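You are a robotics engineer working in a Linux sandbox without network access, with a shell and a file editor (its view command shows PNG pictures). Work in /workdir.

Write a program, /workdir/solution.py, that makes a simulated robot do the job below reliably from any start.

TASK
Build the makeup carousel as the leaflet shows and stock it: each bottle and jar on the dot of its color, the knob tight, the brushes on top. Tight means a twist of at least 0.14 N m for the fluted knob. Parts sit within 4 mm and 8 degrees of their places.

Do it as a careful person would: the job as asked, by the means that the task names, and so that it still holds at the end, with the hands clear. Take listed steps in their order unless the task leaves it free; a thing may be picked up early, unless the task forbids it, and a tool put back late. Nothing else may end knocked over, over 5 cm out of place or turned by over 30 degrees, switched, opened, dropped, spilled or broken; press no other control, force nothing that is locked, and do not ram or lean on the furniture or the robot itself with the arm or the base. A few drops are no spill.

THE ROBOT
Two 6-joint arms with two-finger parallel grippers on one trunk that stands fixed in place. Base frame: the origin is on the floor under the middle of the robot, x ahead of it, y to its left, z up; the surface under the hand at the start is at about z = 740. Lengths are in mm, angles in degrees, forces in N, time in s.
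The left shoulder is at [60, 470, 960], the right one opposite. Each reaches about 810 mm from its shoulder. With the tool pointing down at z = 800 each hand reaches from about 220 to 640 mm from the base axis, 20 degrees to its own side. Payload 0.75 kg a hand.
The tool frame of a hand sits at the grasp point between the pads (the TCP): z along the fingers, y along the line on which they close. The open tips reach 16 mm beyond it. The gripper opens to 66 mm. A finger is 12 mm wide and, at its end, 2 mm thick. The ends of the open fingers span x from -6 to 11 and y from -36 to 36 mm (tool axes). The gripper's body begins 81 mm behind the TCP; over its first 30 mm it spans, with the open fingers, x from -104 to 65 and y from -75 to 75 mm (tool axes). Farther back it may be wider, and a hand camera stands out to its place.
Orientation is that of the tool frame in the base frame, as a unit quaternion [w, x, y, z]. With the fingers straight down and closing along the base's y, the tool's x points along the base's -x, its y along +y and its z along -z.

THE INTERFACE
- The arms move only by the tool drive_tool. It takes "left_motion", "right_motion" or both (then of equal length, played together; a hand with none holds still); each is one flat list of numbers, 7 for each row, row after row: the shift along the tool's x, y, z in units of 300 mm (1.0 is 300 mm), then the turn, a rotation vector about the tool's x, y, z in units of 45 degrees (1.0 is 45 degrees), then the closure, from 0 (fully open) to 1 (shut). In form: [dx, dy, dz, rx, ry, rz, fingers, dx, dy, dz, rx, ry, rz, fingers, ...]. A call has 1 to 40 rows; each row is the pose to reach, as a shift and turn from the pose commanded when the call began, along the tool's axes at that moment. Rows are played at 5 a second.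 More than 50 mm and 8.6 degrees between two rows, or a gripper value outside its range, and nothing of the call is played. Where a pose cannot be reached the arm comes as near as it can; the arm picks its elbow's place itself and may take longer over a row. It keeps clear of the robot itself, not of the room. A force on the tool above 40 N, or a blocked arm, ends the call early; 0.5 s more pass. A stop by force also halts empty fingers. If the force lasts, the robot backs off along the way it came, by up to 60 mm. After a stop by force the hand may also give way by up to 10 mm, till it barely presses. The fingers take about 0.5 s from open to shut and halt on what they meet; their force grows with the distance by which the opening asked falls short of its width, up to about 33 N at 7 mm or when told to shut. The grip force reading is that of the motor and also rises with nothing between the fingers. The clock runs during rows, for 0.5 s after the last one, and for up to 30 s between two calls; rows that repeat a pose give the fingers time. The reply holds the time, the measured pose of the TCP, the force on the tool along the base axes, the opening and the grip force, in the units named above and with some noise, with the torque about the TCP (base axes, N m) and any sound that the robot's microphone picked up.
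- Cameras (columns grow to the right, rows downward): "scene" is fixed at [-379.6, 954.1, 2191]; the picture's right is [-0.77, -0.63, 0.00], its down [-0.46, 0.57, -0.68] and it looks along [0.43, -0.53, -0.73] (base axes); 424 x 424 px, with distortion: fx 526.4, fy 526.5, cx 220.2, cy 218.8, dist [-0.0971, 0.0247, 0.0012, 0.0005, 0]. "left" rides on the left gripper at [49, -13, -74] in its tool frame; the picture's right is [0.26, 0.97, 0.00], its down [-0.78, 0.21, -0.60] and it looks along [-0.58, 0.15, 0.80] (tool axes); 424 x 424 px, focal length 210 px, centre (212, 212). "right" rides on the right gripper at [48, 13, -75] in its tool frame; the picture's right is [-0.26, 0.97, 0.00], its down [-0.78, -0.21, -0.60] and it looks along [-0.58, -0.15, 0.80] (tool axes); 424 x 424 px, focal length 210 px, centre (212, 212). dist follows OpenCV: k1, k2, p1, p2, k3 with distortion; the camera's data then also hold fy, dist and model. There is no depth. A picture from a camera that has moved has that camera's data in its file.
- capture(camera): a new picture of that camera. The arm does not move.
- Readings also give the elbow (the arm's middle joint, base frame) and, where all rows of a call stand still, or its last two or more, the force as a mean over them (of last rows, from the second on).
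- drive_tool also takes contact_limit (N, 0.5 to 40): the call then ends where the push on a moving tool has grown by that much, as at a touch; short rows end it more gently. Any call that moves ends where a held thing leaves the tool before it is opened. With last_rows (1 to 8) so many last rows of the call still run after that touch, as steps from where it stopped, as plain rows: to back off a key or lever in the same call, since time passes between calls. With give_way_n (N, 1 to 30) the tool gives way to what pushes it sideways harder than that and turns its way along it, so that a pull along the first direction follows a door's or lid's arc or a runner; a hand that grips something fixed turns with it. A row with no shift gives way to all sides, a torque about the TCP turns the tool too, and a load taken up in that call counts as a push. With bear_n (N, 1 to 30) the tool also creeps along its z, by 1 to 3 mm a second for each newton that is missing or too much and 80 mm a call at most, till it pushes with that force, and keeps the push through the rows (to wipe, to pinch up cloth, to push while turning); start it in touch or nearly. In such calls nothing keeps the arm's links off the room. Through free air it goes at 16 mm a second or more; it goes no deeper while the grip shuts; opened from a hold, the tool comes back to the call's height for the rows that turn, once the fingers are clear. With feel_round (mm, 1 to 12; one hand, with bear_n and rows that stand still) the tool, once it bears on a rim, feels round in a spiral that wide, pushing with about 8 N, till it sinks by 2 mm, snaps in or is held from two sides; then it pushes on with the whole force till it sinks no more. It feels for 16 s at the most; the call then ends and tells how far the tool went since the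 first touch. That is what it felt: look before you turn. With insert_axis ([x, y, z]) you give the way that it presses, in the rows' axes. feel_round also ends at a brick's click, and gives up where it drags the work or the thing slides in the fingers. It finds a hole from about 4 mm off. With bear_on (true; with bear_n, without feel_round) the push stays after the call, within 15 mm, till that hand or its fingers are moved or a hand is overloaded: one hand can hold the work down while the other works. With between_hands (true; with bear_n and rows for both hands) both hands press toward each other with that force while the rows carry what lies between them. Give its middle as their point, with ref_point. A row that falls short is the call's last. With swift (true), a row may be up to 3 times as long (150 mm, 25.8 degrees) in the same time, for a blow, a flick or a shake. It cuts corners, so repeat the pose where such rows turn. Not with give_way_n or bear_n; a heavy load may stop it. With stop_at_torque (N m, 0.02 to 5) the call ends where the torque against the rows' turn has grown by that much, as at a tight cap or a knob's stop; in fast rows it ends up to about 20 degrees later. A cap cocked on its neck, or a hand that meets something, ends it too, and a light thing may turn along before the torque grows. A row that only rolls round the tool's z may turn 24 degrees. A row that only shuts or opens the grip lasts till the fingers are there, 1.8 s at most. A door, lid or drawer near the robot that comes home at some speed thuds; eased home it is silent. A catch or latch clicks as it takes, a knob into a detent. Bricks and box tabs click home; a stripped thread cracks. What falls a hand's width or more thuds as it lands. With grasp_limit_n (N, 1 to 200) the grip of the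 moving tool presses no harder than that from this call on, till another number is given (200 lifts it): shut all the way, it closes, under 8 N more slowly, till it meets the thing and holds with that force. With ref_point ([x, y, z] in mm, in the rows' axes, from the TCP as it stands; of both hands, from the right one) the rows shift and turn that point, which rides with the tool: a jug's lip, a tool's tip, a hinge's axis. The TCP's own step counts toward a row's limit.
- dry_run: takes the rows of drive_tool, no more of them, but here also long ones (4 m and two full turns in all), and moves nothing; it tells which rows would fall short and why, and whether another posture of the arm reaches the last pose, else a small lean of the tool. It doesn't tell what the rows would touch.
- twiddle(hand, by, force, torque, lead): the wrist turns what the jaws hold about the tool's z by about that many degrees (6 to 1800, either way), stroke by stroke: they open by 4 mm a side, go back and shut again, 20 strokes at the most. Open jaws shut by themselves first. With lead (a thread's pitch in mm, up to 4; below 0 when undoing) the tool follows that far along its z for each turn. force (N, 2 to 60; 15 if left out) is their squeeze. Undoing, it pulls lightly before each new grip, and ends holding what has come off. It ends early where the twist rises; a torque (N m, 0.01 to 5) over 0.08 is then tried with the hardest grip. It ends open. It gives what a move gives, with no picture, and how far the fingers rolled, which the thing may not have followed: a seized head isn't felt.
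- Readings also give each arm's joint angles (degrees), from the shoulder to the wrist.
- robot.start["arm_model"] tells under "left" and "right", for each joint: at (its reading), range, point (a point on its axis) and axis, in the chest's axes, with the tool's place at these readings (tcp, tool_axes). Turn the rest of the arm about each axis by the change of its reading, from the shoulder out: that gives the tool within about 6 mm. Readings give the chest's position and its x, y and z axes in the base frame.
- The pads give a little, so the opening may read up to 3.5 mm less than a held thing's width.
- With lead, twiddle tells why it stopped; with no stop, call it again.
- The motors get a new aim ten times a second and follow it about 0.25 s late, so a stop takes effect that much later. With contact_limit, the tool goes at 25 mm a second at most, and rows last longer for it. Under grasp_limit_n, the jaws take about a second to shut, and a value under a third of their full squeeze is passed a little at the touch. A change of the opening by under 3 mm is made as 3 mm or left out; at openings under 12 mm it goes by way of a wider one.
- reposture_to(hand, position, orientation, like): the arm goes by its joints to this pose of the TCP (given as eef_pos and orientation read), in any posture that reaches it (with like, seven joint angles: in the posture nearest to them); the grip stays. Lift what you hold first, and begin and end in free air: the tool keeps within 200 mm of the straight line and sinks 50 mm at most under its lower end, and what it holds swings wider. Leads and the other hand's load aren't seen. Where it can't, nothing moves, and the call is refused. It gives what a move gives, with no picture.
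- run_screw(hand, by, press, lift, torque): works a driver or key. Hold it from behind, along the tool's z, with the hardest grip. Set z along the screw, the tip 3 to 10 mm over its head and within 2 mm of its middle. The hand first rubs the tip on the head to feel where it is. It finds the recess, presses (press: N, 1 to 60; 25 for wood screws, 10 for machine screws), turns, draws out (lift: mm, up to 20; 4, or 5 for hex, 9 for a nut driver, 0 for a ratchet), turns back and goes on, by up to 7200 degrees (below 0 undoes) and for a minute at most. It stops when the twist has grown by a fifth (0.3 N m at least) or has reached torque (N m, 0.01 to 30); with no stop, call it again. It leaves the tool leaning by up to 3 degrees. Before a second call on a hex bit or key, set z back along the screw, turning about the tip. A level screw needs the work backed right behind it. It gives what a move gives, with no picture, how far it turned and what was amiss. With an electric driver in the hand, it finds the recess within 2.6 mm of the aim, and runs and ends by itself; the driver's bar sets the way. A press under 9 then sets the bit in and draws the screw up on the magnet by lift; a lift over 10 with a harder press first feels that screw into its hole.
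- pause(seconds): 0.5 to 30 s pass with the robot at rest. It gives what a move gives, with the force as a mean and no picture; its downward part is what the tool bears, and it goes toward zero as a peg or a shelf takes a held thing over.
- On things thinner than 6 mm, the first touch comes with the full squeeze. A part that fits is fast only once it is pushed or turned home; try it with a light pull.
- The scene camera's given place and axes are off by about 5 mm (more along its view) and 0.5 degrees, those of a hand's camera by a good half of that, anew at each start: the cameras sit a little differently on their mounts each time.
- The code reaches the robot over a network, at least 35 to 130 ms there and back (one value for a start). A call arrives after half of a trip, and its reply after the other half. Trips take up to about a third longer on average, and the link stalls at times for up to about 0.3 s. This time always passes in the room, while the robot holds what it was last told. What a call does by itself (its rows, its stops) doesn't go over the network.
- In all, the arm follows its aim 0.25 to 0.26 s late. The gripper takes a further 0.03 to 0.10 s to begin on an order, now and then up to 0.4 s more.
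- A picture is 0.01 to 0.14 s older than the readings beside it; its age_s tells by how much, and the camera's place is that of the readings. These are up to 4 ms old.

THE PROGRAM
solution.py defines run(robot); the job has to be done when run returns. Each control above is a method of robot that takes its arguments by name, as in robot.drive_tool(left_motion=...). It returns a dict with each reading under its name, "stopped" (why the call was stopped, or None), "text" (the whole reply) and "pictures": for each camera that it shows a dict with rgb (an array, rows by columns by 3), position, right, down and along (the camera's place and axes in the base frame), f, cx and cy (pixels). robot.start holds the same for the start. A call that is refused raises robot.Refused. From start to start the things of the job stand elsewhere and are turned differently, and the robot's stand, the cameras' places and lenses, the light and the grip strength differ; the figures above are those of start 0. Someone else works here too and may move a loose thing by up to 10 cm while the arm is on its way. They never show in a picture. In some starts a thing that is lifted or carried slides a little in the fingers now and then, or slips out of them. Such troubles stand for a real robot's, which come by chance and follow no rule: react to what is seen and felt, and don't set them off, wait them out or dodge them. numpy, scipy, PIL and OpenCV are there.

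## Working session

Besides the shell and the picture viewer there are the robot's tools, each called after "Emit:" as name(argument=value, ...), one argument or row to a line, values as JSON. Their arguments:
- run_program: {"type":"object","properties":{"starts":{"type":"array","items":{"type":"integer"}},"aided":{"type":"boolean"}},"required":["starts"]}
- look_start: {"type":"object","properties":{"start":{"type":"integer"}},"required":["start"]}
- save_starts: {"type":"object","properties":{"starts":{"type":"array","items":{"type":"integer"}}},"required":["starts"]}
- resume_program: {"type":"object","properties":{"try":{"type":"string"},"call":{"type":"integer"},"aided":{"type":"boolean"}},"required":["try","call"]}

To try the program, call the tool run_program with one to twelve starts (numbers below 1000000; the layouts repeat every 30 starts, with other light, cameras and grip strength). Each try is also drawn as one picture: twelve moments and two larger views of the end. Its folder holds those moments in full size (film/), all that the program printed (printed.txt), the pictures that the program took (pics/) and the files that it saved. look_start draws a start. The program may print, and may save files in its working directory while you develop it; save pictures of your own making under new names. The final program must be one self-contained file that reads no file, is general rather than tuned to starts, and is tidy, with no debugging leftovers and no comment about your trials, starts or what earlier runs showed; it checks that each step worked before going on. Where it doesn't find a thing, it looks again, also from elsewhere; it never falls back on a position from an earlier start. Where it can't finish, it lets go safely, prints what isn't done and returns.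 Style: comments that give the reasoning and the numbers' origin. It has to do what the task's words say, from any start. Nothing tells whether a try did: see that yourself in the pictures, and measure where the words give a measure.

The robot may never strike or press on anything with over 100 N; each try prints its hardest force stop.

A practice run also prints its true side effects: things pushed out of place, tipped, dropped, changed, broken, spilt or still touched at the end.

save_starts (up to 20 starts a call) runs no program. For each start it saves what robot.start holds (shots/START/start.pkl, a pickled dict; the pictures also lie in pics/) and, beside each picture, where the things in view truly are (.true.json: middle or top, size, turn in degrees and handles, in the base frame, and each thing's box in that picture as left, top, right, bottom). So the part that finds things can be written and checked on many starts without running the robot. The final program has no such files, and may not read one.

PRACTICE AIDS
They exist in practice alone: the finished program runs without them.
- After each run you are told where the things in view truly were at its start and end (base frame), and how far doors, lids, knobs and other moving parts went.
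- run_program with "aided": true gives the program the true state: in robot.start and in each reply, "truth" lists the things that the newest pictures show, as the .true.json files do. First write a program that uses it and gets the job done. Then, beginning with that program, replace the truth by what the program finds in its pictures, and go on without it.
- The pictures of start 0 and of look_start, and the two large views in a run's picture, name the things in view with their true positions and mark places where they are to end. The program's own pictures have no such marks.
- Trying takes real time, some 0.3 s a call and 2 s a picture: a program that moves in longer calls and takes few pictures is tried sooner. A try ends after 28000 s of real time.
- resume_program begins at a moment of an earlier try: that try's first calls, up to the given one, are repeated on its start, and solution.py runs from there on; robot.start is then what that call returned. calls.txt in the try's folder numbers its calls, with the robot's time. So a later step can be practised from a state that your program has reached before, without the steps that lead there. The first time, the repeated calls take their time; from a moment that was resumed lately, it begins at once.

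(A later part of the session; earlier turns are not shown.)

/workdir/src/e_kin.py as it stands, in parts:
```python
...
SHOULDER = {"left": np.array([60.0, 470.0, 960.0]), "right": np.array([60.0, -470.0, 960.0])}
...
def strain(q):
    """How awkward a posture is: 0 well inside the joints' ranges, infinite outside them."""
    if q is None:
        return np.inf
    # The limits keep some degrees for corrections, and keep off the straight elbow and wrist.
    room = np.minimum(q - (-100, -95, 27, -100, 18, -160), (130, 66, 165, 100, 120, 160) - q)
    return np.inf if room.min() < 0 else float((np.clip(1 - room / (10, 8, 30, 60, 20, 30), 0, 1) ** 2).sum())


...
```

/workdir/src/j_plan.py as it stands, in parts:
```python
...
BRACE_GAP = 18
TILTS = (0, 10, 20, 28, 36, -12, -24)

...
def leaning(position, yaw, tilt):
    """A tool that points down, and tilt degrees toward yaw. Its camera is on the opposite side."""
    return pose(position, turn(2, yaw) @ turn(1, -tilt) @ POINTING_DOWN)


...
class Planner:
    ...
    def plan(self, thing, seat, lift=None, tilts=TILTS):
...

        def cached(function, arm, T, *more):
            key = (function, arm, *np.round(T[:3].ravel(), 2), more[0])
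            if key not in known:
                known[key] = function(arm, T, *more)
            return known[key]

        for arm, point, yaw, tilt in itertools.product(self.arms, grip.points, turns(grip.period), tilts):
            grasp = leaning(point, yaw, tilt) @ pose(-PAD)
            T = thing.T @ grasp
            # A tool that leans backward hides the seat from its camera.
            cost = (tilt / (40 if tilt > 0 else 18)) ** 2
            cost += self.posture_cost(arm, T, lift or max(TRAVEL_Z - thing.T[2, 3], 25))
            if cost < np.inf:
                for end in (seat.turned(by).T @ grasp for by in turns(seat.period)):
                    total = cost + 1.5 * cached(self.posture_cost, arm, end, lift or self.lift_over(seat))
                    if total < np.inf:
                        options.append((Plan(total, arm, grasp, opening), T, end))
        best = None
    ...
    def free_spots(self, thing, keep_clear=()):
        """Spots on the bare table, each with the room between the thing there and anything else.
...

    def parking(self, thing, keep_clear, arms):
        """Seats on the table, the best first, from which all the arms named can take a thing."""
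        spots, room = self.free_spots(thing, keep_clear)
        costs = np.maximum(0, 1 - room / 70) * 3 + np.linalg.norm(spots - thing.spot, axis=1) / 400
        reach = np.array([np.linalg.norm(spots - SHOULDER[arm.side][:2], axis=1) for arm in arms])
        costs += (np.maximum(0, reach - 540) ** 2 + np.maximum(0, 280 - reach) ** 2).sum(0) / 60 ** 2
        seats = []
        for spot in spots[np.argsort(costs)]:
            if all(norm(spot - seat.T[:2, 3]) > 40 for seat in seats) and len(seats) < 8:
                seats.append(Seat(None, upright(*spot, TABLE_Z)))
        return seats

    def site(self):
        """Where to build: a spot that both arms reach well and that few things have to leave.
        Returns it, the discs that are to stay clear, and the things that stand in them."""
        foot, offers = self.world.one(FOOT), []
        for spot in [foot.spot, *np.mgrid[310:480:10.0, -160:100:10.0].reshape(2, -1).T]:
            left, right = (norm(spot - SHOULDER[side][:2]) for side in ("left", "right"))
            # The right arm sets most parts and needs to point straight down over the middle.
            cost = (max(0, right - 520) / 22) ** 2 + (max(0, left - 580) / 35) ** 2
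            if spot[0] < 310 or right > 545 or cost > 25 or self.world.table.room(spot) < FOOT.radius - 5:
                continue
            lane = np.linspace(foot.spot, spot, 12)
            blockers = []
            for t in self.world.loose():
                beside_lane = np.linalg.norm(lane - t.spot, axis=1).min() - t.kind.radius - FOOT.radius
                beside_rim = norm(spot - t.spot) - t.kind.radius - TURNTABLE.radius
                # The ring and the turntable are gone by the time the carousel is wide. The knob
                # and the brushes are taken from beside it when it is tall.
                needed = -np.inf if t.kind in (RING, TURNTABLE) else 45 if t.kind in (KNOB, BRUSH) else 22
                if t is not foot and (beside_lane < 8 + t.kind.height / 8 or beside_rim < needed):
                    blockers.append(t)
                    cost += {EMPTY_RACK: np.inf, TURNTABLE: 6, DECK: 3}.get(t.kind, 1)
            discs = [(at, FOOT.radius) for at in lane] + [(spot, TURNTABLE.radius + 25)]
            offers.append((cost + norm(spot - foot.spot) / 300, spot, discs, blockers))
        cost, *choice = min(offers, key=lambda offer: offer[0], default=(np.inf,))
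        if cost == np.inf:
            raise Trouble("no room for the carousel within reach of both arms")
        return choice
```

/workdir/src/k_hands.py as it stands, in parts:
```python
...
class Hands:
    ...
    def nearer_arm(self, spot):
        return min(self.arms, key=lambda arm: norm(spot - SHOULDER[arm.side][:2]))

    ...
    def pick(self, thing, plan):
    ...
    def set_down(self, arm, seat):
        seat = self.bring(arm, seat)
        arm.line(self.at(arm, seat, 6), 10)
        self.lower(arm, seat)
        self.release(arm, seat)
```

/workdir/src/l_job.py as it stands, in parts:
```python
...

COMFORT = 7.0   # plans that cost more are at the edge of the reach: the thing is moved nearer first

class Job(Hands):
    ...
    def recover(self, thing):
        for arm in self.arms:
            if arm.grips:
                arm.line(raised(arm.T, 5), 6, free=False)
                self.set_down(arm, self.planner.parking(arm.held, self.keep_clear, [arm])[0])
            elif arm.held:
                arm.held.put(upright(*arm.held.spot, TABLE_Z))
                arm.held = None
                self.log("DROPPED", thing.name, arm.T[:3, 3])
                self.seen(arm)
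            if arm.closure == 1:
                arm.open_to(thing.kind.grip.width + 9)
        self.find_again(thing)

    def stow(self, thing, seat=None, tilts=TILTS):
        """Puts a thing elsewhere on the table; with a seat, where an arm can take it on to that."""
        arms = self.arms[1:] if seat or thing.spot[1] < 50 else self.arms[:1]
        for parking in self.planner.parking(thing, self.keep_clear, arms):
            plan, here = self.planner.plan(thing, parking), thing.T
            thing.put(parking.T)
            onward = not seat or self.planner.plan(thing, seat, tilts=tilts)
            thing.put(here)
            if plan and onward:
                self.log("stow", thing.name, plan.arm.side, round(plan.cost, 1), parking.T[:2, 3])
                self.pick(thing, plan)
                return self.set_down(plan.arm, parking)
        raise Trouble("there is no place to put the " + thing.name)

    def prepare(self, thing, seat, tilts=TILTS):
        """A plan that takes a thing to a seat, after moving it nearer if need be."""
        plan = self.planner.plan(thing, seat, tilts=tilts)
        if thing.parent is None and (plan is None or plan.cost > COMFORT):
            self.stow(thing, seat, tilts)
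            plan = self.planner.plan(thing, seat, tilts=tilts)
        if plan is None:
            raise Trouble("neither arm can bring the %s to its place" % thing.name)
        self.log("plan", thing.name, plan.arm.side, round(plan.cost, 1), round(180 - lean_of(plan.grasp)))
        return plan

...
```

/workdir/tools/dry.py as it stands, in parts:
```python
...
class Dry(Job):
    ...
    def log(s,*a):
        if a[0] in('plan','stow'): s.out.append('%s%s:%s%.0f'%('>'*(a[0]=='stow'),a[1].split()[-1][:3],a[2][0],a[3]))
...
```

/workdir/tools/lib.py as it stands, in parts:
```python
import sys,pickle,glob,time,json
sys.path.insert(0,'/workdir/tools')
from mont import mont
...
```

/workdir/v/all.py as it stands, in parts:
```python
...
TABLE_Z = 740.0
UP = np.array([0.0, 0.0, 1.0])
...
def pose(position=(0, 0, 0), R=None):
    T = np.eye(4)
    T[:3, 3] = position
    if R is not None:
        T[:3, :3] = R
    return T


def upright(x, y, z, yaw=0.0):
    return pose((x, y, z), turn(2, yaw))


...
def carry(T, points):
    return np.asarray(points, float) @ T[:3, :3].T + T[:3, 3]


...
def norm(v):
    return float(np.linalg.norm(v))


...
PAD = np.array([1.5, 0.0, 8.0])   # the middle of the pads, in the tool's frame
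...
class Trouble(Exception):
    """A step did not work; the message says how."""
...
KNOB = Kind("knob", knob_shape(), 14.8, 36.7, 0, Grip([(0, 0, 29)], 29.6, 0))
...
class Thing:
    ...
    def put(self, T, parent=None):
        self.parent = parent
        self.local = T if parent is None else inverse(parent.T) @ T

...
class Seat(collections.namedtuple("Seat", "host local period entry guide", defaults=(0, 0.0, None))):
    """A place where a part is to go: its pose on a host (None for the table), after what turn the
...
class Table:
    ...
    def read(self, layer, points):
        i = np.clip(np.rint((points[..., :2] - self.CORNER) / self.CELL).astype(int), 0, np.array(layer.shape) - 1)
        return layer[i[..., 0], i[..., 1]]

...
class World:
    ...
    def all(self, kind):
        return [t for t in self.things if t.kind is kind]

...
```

```bash
cd /workdir && cat > tools/ed.py <<'E'
def edit(p,*pairs):
    p='/workdir/'+p;s=open(p).read()
    for a,b in pairs:
        assert a in s,(p,a)
        s=s.replace(a,b)
    open(p,'w').write(s)
def between(p,a,b,new):
    p='/workdir/'+p;s=open(p).read();i=s.index(a);j=s.index(b,i+1) if b else len(s);open(p,'w').write(s[:i]+new+s[j:])
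E
python3 - <<'E'
import sys;sys.path.insert(0,'/workdir/tools')
from ed import *
edit('src/e_kin.py',("(-100, -95, 27, -100, 18, -160), (130, 66, 165, 100, 120, 160) - q)","(-100, -95, 27, -100, 12, -160), (130, 68.5, 165, 100, 120, 160) - q)"),("(10, 8, 30, 60, 20, 30)","(10, 10, 30, 60, 26, 30)"))
edit('src/j_plan.py',("TILTS = (0, 10, 20, 28, 36, -12, -24)","TILTS = (0, 10, 20, 28, 36, 44, 51, -12, -24)"),
('''            grasp = leaning(point, yaw, tilt) @ pose(-PAD)
            T = thing.T @ grasp
''','''            # At the very end of the reach, the fingers' last millimetres have to do.
            grasp = leaning(point, yaw, tilt) @ pose(-PAD - UP * 4 * (tilt > 45))
            T = thing.T @ grasp
'''))
between('src/j_plan.py','    def parking(','    def site(','''    def parking(self, thing, keep_clear, mover, taker):
        """Seats on the table, the best first, that one arm reaches and another reaches with ease."""
        spots, room = self.free_spots(thing, keep_clear)
        costs = np.maximum(0, 1 - room / 70) * 3 + np.linalg.norm(spots - thing.spot, axis=1) / 400
        for arm, far in ((mover, 620), (taker, 530)):
            reach = np.linalg.norm(spots - SHOULDER[arm.side][:2], axis=1)
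            costs += (np.maximum(0, reach - far) ** 2 + np.maximum(0, 280 - reach) ** 2) / 45 ** 2
        seats = []
        for spot in spots[np.argsort(costs)]:
            if all(norm(spot - seat.T[:2, 3]) > 40 for seat in seats) and len(seats) < 10:
                seats.append(Seat(None, upright(*spot, TABLE_Z)))
        return seats

''')
between('src/l_job.py','    def stow(','    def prepare(','''    def stow(self, thing, seat=None, tilts=TILTS):
        """Puts a thing elsewhere on the table; with a seat, where an arm can take it on to that."""
        mover = self.nearer_arm(thing.spot)
        for taker in self.arms[::-1] if seat or thing.kind is KNOB else [mover]:
            for parking in self.planner.parking(thing, self.keep_clear, mover, taker):
                plan, here = self.planner.plan(thing, parking), thing.T
                thing.put(parking.T)
                onward = plan and (not seat or self.planner.plan(thing, seat, tilts=tilts))
                thing.put(here)
                if onward:
                    self.log("stow", thing.name, plan.arm.side, round(plan.cost, 1), parking.T[:2, 3])
                    self.pick(thing, plan)
                    return self.set_down(plan.arm, parking)
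        raise Trouble("there is no place to put the " + thing.name)

''')
edit('src/l_job.py',("self.keep_clear, [arm])[0]","self.keep_clear, arm, arm)[0]"),("COMFORT = 7.0","COMFORT = 4.0"))
edit('src/k_hands.py',("point = carry(plan.grasp, PAD)","XX")) if 0 else None
E
cd tools && (export OMP_NUM_THREADS=1 OPENBLAS_NUM_THREADS=1; timeout 560 python3 dry.py $(seq 0 14) > /tmp/d1 & timeout 560 python3 dry.py $(seq 15 29) > /tmp/d2; wait; cat /tmp/d1 /tmp/d2 | sed -E 's/ [a-z]{3}:[lr][012]\b//g')
```

```text
0 [582, 513] >col:r0 >jar:r0 1876 14  TROUBLE deck there is no place to put the knob
1 [583, 533] >jar:r0 >lac:r0 >bru:l0 2141 14  TROUBLE deck there is no place to put the knob
2 [573, 522] >rin:l0 >lac:r0 >fou:r0 2540 16  
3 [524, 541] >jar:r0 >jar:r0 2776 19  
4 [581, 494] >jar:l0 2374 19  
5 [602, 536] >jar:r0 >lac:r0 >lac:r0 >kno:l0 2846 19  
6 [587, 519] >jar:r0 >lac:r0 >fou:r0 1869 14  TROUBLE deck there is no place to put the knob
7 [568, 516] >jar:r0 2574 18  
8 [583, 533] >rin:r0 >lac:l0 >lac:r1 >bru:l0 >bru:l0 >kno:r0 2981 17  
9 [555, 520] >rin:r0 >jar:r0 >bru:l0 2558 18  
10 [573, 522] >rin:r0 >jar:l0 >lac:r0 2249 13  TROUBLE deck there is no place to put the knob
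11 [532, 532] >rin:l0 2476 15  
12 [550, 515] >rin:r0 >col:l0 >lac:r0 >kno:l0 2916 19  
13 [586, 499] >rin:r0 >jar:r0 >fou:l0 2750 16  
14 [555, 520] >lac:r0 >fou:l0 >kno:r0 jar:l3 2772 16  
15 [524, 541] >col:l0 >per:l0 >bru:l0 div:r3 >kno:r1 2824 19  
16 [559, 506] >rin:r0 >jar:l0 >fou:l0 >bru:l0 >bru:l0 3011 20  
17 [555, 520] >dec:r0 >lac:r0 >fou:r0 2643 21  
18 [568, 516] >jar:l0 >kno:r0 2633 19  
19 [555, 520] >rin:r0 >jar:l0 >bru:l0 2856 19  
20 [555, 520] >rin:l0 >fou:r0 >fou:r0 >bru:l0 2799 18  
21 [551, 533] >rin:l0 >per:r0 >lac:r0 >bru:l0 >bru:l0 >bru:l0 3096 19  
22 [573, 522] >rin:r0 >jar:l0 >lac:r0 >bru:l0 2281 13  TROUBLE deck there is no place to put the knob
23 [582, 513] >rin:r0 >lac:r0 >fou:l0 2076 14  TROUBLE deck there is no place to put the knob
24 [597, 530] >dec:r0 >kno:r1 2586 20  
25 [573, 522] >lac:r0 >lac:r0 >fou:r0 >fou:r0 2715 19  
26 [605, 522] >rin:r0 >per:r0 >lac:l0 jar:r4 2146 12 ['limit teal jar [ 30.  20.  90.  50.   0. -60.]', 'limit teal jar [ 30.  20. 100.  50.   0. -60.]', 'limit teal jar [ 30.  30.  80.  30.   0. -40.]'] TROUBLE deck there is no place to put the knob
27 [550, 515] >rin:r0 >per:l0 >jar:r0 >kno:r1 2980 18  
28 [555, 520] >rin:l0 >jar:r0 >fou:r0 >bru:l0 2793 17  
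29 [573, 522] >col:l0 >lac:l0 2029 13  TROUBLE deck there is no place to put the knob
```

```bash
cd /workdir; wc -l src/*.py dev/*.py tools/*.py
```

```text
   101 src/a_head.py
   128 src/b_shape.py
   198 src/c_parts.py
   188 src/d_view.py
    87 src/e_kin.py
    88 src/f_cal.py
   148 src/g_arm.py
   170 src/h_find.py
   198 src/i_world.py
   222 src/j_plan.py
   222 src/k_hands.py
   177 src/l_job.py
    54 dev/e1.py
    16 dev/e2.py
    25 dev/e3.py
    22 dev/e4.py
    22 dev/e5.py
    29 dev/e6.py
    28 dev/e7.py
    34 dev/e8.py
    28 dev/full.py
    29 dev/spy.py
    13 dev/survey.py
    64 tools/ba.py
    76 tools/base0.py
     4 tools/build.py
    44 tools/dry.py
     8 tools/ed.py
    41 tools/lib.py
    17 tools/m_cal.py
    28 tools/m_cp.py
    30 tools/m_err.py
    62 tools/m_err2.py
    29 tools/m_parts.py
    53 tools/m_parts2.py
    28 tools/m_tt.py
    19 tools/maps.py
    16 tools/mont.py
    45 tools/shapefit.py
    13 tools/t1.py
    25 tools/t10.py
    16 tools/t11.py
    25 tools/t12.py
    11 tools/t13.py
    15 tools/t14.py
    38 tools/t2.py
    17 tools/t3.py
    30 tools/t4.py
    17 tools/t5.py
    11 tools/t6.py
     9 tools/t7.py
    34 tools/t8.py
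    10 tools/t9.py
  3062 total
```

```bash
cd /workdir; cat src/a_head.py src/b_shape.py src/c_parts.py
```

```text
"""Builds and stocks the makeup carousel.

Units are mm, degrees and N. Poses are 4x4 matrices in the base frame unless a name says
otherwise; a part's own frame has its origin in the middle of its underside, z up.
"""
import collections
import contextlib
import functools
import itertools

import cv2
import numpy as np
from scipy.optimize import linear_sum_assignment
from scipy.spatial.transform import Rotation

TABLE_Z = 740.0
UP = np.array([0.0, 0.0, 1.0])


# ------------------------------------------------------------------------------ geometry

def turn(axis, degrees):
    """Rotation matrix about axis 0, 1 or 2."""
    c, s = np.cos(np.radians(degrees)), np.sin(np.radians(degrees))
    i, j = (axis + 1) % 3, (axis + 2) % 3
    R = np.eye(3)
    R[i, i], R[i, j], R[j, i], R[j, j] = c, -s, s, c
    return R


def pose(position=(0, 0, 0), R=None):
    T = np.eye(4)
    T[:3, 3] = position
    if R is not None:
        T[:3, :3] = R
    return T


def upright(x, y, z, yaw=0.0):
    return pose((x, y, z), turn(2, yaw))


def inverse(T):
    return pose(-T[:3, :3].T @ T[:3, 3], T[:3, :3].T)


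def carry(T, points):
    return np.asarray(points, float) @ T[:3, :3].T + T[:3, 3]


def nudge(d):
    """The pose for a shift d[:3] and a rotation vector d[3:] in degrees."""
    return pose(d[:3], cv2.Rodrigues(np.radians(np.asarray(d[3:], float)))[0])


def offset(A, B):
    """The d for which A @ nudge(d) is B."""
    D = inverse(A) @ B
    return np.r_[D[:3, 3], Rotation.from_matrix(D[:3, :3]).as_rotvec(degrees=True)]


def transfer(T):
    """The matrix that turns a nudge of the frame T into the same nudge of the frame T is given in."""
    R, (x, y, z) = T[:3, :3], np.radians(T[:3, 3])
    return np.block([[R, np.array([[0, -z, y], [z, 0, -x], [-y, x, 0]]) @ R], [np.zeros((3, 3)), R]])


def firmness(spreads, about=np.eye(4)):
    """Inverse covariance of a part's pose, from six spreads that hold in the frame `about` of it."""
    A = transfer(inverse(about)) / np.array(spreads, float)[:, None]
    return A.T @ A


def shifted(T, by):
    return pose(by) @ T


def yaw_of(T):
    return np.degrees(np.arctan2(T[1, 0], T[0, 0]))


def lean_of(T):
    return np.degrees(np.arccos(np.clip(T[2, 2], -1, 1)))


def wrap(angle, period=360.0):
    return (angle + period / 2) % period - period / 2


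def heading(v):
    return np.degrees(np.arctan2(v[1], v[0]))


def norm(v):
    return float(np.linalg.norm(v))


def unit(v):
    v = np.asarray(v, float)
    return v / np.maximum(np.linalg.norm(v, axis=-1, keepdims=True), 1e-9)


# -------------------------------------------------------------------------------- shapes

# What is known of the colour on the inner side of an edge, as a direction in RGB.
CUES = collections.defaultdict(lambda: (0, 0, 0), white=(1, 1, 1), black=(-1, -1, -1), red=(1, -1, 0),
                               pink=(1, -1, 0), teal=(-1, 1, 0), blue=(-1, 0, 1), purple=(0, -1, 1),
                               **dict.fromkeys(("gold", "yellow", "tan", "brown", "bristle"), (1, 0, -1)))


class Shape:
    """A part as the camera sees it: points on its edges, and painted solids that can hide them."""

    def __init__(self, spacing=1.93):
        self.spacing = spacing
        self.marks = np.zeros((0, 9))   # point, tangent (the inner side on its left), cue
        self.flanks = []
        self.solids = []

    def _mark(self, points, tangents, paint):
        columns = np.broadcast_arrays(points, tangents, np.array(CUES[paint], float))
        self.marks = np.vstack([self.marks, np.hstack(columns)])

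    def line(self, a, b, paint=None):
        a, b = np.array(a, float), np.array(b, float)
        n = max(1, round(norm(b - a) / self.spacing))
        self._mark(a + np.outer((np.arange(n) + 0.5) / n, b - a), unit(b - a), paint)

    def loop(self, corners, z, paint=None, hole=False):
        corners = list(corners[::-1] if hole else corners)
        for a, b in zip(corners, corners[1:] + corners[:1]):
            self.line((*a, z), (*b, z), paint)

    def circle(self, r, z, paint=None, at=(0, 0), hole=False):
        n = max(10, round(2 * np.pi * r / self.spacing))
        a = np.arange(n) * 2 * np.pi / n
        ring = np.c_[np.cos(a), np.sin(a), 0 * a]
        self._mark(ring * r + (*at, z), np.cross(UP, ring) * (-1 if hole else 1), paint)

    def flank(self, r0, z0, r1, z1, paint=None, at=(0, 0)):
        """The outline of a cone's or cylinder's side, which moves with the viewpoint."""
        self.flanks.append((r0, z0, r1, z1, CUES[paint], np.array([*at, 0.0])))

    def solid(self, paint, outer, bore=None):
        self.solids.append((paint, outer, bore))

    def barrel(self, paint, r, z0, z1, at=(0, 0), bore=None):
        self.flank(r, z0, r, z1, paint, at)
        self.solid(paint, prism(polygon(r, at), z0, z1), bore and prism(polygon(bore * 1.01, at), z0 - 1, z1 + 1))

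    def block(self, paint, corners, z0, z1):
        self.loop(corners, z1)
        for c in corners:
            self.line((*c, z0), (*c, z1))
        self.solid(paint, prism(corners, z0, z1))

    def edges(self, eye):
        """All edge points for a viewpoint in the part's frame, hidden ones included."""
        marks = [self.marks]
        for r0, z0, r1, z1, cue, at in self.flanks:
            e = eye - at
            slope = (r1 - r0) / (z1 - z0)
            spread = np.arccos(np.clip((r0 + slope * (e[2] - z0)) / max(norm(e[:2]), 1e-6), -1, 1))
            n = max(1, round((z1 - z0) / self.spacing))
            t = (np.arange(n)[:, None] + 0.5) / n
            for way in (1, -1):
                angle = np.arctan2(e[1], e[0]) + way * spread
                out = np.array([np.cos(angle), np.sin(angle), 0])
                a, b = at + out * r0 + UP * z0, at + out * r1 + UP * z1
                # Seen from inside the cone's shadow, the side has no outline.
                tangent = unit(b - a) * way * (0.15 < spread < np.pi - 0.15)
                marks.append(np.hstack(np.broadcast_arrays(a + t * (b - a), tangent, np.array(cue, float))))
        return np.vstack(marks)

    def cast(self, points, eye, margin=0.0):
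        """For each point, the solid that the eye sees on the way to it (-1 for none) and how far
        that is along the way from the point (0) to the eye (1)."""
        which, where = np.full(len(points), -1), np.zeros(len(points))
        for k, (_, outer, bore) in enumerate(self.solids):
            near, far = crossing(outer, points, eye, -margin)
            i = np.flatnonzero(far > near)
            if bore is not None and len(i):
                enter, leave = crossing(bore, points[i], eye, margin)
                far[i] = np.where(leave < far[i], far[i], np.minimum(enter, far[i]))
            seen = far > np.maximum(near, where)
            which[seen], where[seen] = k, far[seen]
        return which, where

    def hides(self, points, eye):
        return self.cast(points, eye, 0.2)[0] >= 0

    def distance(self, points):
        """How far each point lies outside the part, at the least."""
        return np.min([outside(outer, points) if bore is None else
                       np.maximum(outside(outer, points), -outside(bore, points))
                       for _, outer, bore in self.solids], 0)


def polygon(r, at=(0, 0)):
    n = 24 if r < 40 else 48
    a = np.arange(n) * 2 * np.pi / n
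    return np.c_[np.cos(a), np.sin(a)] * r + at


def rectangle(length, width, at=(0, 0), yaw=0):
    corners = np.array([(-1, -1), (1, -1), (1, 1), (-1, 1)]) * (length / 2, width / 2) + at
    return corners @ turn(2, yaw)[:2, :2].T


def prism(corners, z0, z1, R=np.eye(3)):
    """A convex prism as rows (normal, distance) of its faces; corners run anticlockwise."""
    corners = np.asarray(corners, float)
    sides = unit(np.roll(corners, -1, 0) - corners)
    normals = np.c_[sides[:, 1], -sides[:, 0], 0 * sides[:, 0]]
    distances = np.r_[(normals[:, :2] * corners).sum(1), z1, -z0]
    return np.c_[np.vstack([normals, UP, -UP]) @ R.T, distances]


def outside(faces, points):
    return (points @ faces[:, :3].T - faces[:, 3]).max(1)


def crossing(faces, points, eye, margin):
    """From where to where (0 to 1) the way from each point to the eye is inside a convex solid."""
    start = points @ faces[:, :3].T - faces[:, 3] - margin
    fall = start - (faces[:, :3] @ eye - faces[:, 3] - margin)
    t = start / np.where(np.abs(fall) < 1e-9, 1e-9, fall)
    entering = fall > -1e-9
    return np.where(entering, t, 0).max(1).clip(0), np.where(entering, 1, t).min(1).clip(None, 1)


# --------------------------------------------------------------------------------- parts
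# All sizes were measured in close-up pictures of the hand cameras.

def foot_shape():
    s = Shape(2.93)
    s.circle(72.5, 14)
    s.circle(74.8, 10, "gold")
    s.solid("gold", prism(polygon(72.5), 0, 14))
    s.barrel("steel", 8, 14, 49)
    s.circle(5.4, 52)
    return s


def ring_shape():
    s = Shape()
    s.barrel("steel", 28, 0, 12, bore=8.55)
    s.circle(28, 0)
    s.circle(28, 12)
    s.circle(8.55, 12, hole=True)
    return s


# The turntable's pockets: the middle, the kind of thing that fits, and the pocket's turn.
POCKETS = [((36.55, 72.6), "jar"), ((72.6, 36.55), "jar"), ((72.6, -36.55), "lacquer"), ((36.55, -72.6), "lacquer"),
           ((-54.1, -56.0), "perfume"), ((-36.55, 72.6), "foundation"), ((-72.6, 36.55), "foundation")]
FLOOR, POCKET_TOP = 5.0, 19.0   # heights on the turntable


def turntable_shape():
    s = Shape(2.93)
    s.circle(113, 20.2, "white")
    s.circle(109.25, 20.2, "white", hole=True)
    s.solid("white", prism(polygon(113), 0, 20.2), prism(polygon(109.9), FLOOR - 0.5, 99))
    for at, kind in POCKETS:
        if kind in ("jar", "lacquer"):
            inner, outer = (20.65, 23.75) if kind == "jar" else (15.5, 18.65)
            s.circle(outer, POCKET_TOP, "white", at)
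            s.circle(inner, POCKET_TOP - 1, "white", at, hole=True)
            outer, inner = polygon(outer, at), polygon(inner * 1.01, at)
        else:
            sizes = ((48.0, 25.3), (55.0, 32.8)) if kind == "perfume" else ((29.3, 29.3), (36.9, 36.9))
            inner, outer = (rectangle(*size, at) for size in sizes)
            s.loop(outer, POCKET_TOP, "white")
            s.loop(inner, POCKET_TOP - 1, "white", hole=True)
        s.solid("white", prism(outer, FLOOR, POCKET_TOP), prism(inner, 0, 99))
        s.circle(10.8, FLOOR + 0.3, "black", at)
    for yaw, y in itertools.product(range(0, 360, 90), (4.8, -4.8)):
        wall = rectangle(24.5, 1.85, (97.2, y), yaw)
        s.loop(wall, 20.3, "white")
        s.solid("white", prism(wall, FLOOR, 20.3))
    s.loop(rectangle(24, 24), 36.2)
    s.solid("white", prism(rectangle(24, 24), FLOOR, 36.2))
    return s


def jar_shape(paint):
    s = Shape()
    s.barrel(paint, 19.9, 3, 28.5)
    s.circle(19.9, 3, paint)
    s.circle(19.8, 28.5)
    s.barrel(None, 20.1, 28.5, 39.5)   # the lid's side mirrors whatever is near
    s.solid("steel", prism(polygon(20.1), 39.5, 40))
    s.circle(20.1, 40)
    return s


def lacquer_shape(paint):
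    s = Shape()
    s.barrel(paint, 15, 1, 37)
    s.circle(15, 1, paint)
    s.circle(15, 37)
    s.solid(paint, prism(polygon(11), 37, 40))
    s.barrel("black", 8.08, 41.7, 74)
    s.circle(8.08, 41.7, "black")
    s.circle(8.08, 74)
    return s


def bottle_shape(paint, length, width, shoulder, cap, top):
    s = Shape()
    s.block(paint, rectangle(length, width), 1, shoulder)
    s.loop(rectangle(length, width), 1, paint)
    s.barrel(cap, 9.2, shoulder, top)
    s.circle(9.2, top)
    return s


def column_shape():
    s = Shape()
    s.block("white", rectangle(32, 32), 0, 102.3)
    s.loop(rectangle(32, 32), 0)
    s.block("white", rectangle(16, 16), 102.3, 106.3)
    s.barrel("steel", 4, 106.3, 122)
    s.circle(4, 122)
    for yaw, y in itertools.product(range(0, 360, 90), (3.9, -3.9)):
        s.block("white", rectangle(7, 3.2, (19.5, y), yaw), 0, 98)
    return s


PLATE = np.array([(-44, 0), (44, 0), (44, 50), (7.9, 100), (-44, 100)], float)   # x and z; tall side at -x


def add_divider(s, T=np.eye(4)):
    for y in (-2, 2):
        corners = carry(T, np.insert(PLATE, 1, y, axis=1))
        for a, b in zip(corners, np.roll(corners, -1, 0)):
            s.line(a, b)
    faces = prism(PLATE, -2, 2, T[:3, :3] @ turn(0, 90))
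    faces[:, 3] += faces[:, :3] @ T[:3, 3]
    s.solid("pink", faces)
    return s


RACK_SLOTS = [upright(0, 42 - 28 * i, 4, 180 * i) for i in range(4)]


def rack_shape(dividers=()):
    s = Shape(2.93)
    s.block("rack", rectangle(104.3, 116.4), 0, 19.75)
    s.loop(rectangle(104.3, 116.4), 0)
    for T in dividers:
        add_divider(s, T)
    return s


CUPS = [47.2 * turn(2, 45 + 90 * i)[:2, 0] for i in range(4)]
DECK_FLOOR = 7.5


def deck_shape():
    s = Shape(2.93)
    s.circle(69.5, 1, "pink")
    s.circle(69.5, DECK_FLOOR)
    s.loop(rectangle(16.8, 16.8), DECK_FLOOR, hole=True)
    s.solid("pink", prism(polygon(69.5), 0, DECK_FLOOR), prism(rectangle(16.8, 16.8), -1, 9))
    for at in CUPS:
        s.barrel("pink", 15.3, DECK_FLOOR, 20, at, bore=12.6)
        s.circle(14.8, 20.3, at=at)
        s.circle(12.6, 20.3, at=at, hole=True)
    return s


def knob_shape():
    s = Shape(1.47)
    s.barrel(None, 8.7, 0, 20.7)   # the hub and the flutes mirror whatever is near
    s.circle(8.7, 0)
    s.barrel(None, 14.8, 20.7, 34)
    s.circle(14.8, 20.7)
    s.solid("gold", prism(polygon(11.9), 34, 36.7))
    s.circle(11.9, 36.7)
    return s


def brush_shape():
    s = Shape()
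    s.barrel("black", 11.3, 0, 30)
    s.circle(11.3, 0, "black")
    s.barrel(None, 11.85, 30, 40)   # the ferrule mirrors whatever is near
    s.flank(11.85, 40, 17.4, 62.5, "bristle")
    s.circle(17.4, 62.5, "bristle")
    for r, z0, z1 in ((13, 40, 52), (15.5, 52, 61), (17.4, 61, 63.5), (13.5, 63.5, 69)):
        s.solid("bristle", prism(polygon(r), z0, z1))
    return s


# A finger's corners in the tool's frame, y counted from half the gap: the four of its tip,
# then the same four at its root (near the camera or far, inner or outer).
FINGER = np.array([(7.1, 0.6, 17.1), (-2.8, 0.6, 17.1), (7.1, 3.6, 17.1), (-2.8, 3.6, 17.1),
                   (23, 7.9, -54), (-29, 7.9, -54), (20.6, 36.7, -54), (-29, 30, -54)])


def fingers(gap):
    return [(FINGER + (0, gap / 2, 0)) * (1, way, 1) for way in (1, -1)]


def fingers_shape(gap):
    """The edges with which the open fingers stand out against the room."""
    s = Shape(1.47)
    for way, c in zip((1, -1), fingers(gap)):
        run = [c[2] + 0.38 * (c[6] - c[2]), c[2], c[0], c[1], c[1] + 0.8 * (c[5] - c[1])][::way]
        for a, b in zip(run, run[1:]):
            if norm(a - b) > 5:
                s.line(a, b, "black")
    return s


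@functools.cache
def hand_balls(side, gap):
    """Balls (middle and radius, in the tool's frame) that fill a hand, up to its wrist."""
    share = np.linspace(0, 1, 12)[:, None, None] ** 1.5
    edges = np.vstack([(c[:4] + share * (c[4:] - c[:4])).reshape(-1, 3) for c in fingers(gap)])
    body = ([(0, y, -83, 23) for y in np.linspace(-56, 56, 7)]   # the rail
            + [(x, way * (gap / 2 + 20), -54, 17) for x in (-12, 8) for way in (1, -1)]   # the fingers' roots
            + [(54, 13 * MIRROR[side], -80, 16), (-80, -8, -120, 28), (-80, 8, -120, 28)]   # cameras
            + [(0, 0, z, 38) for z in (-125, -160, -200)])
    return np.vstack([np.c_[edges, np.zeros(len(edges))], body])
```

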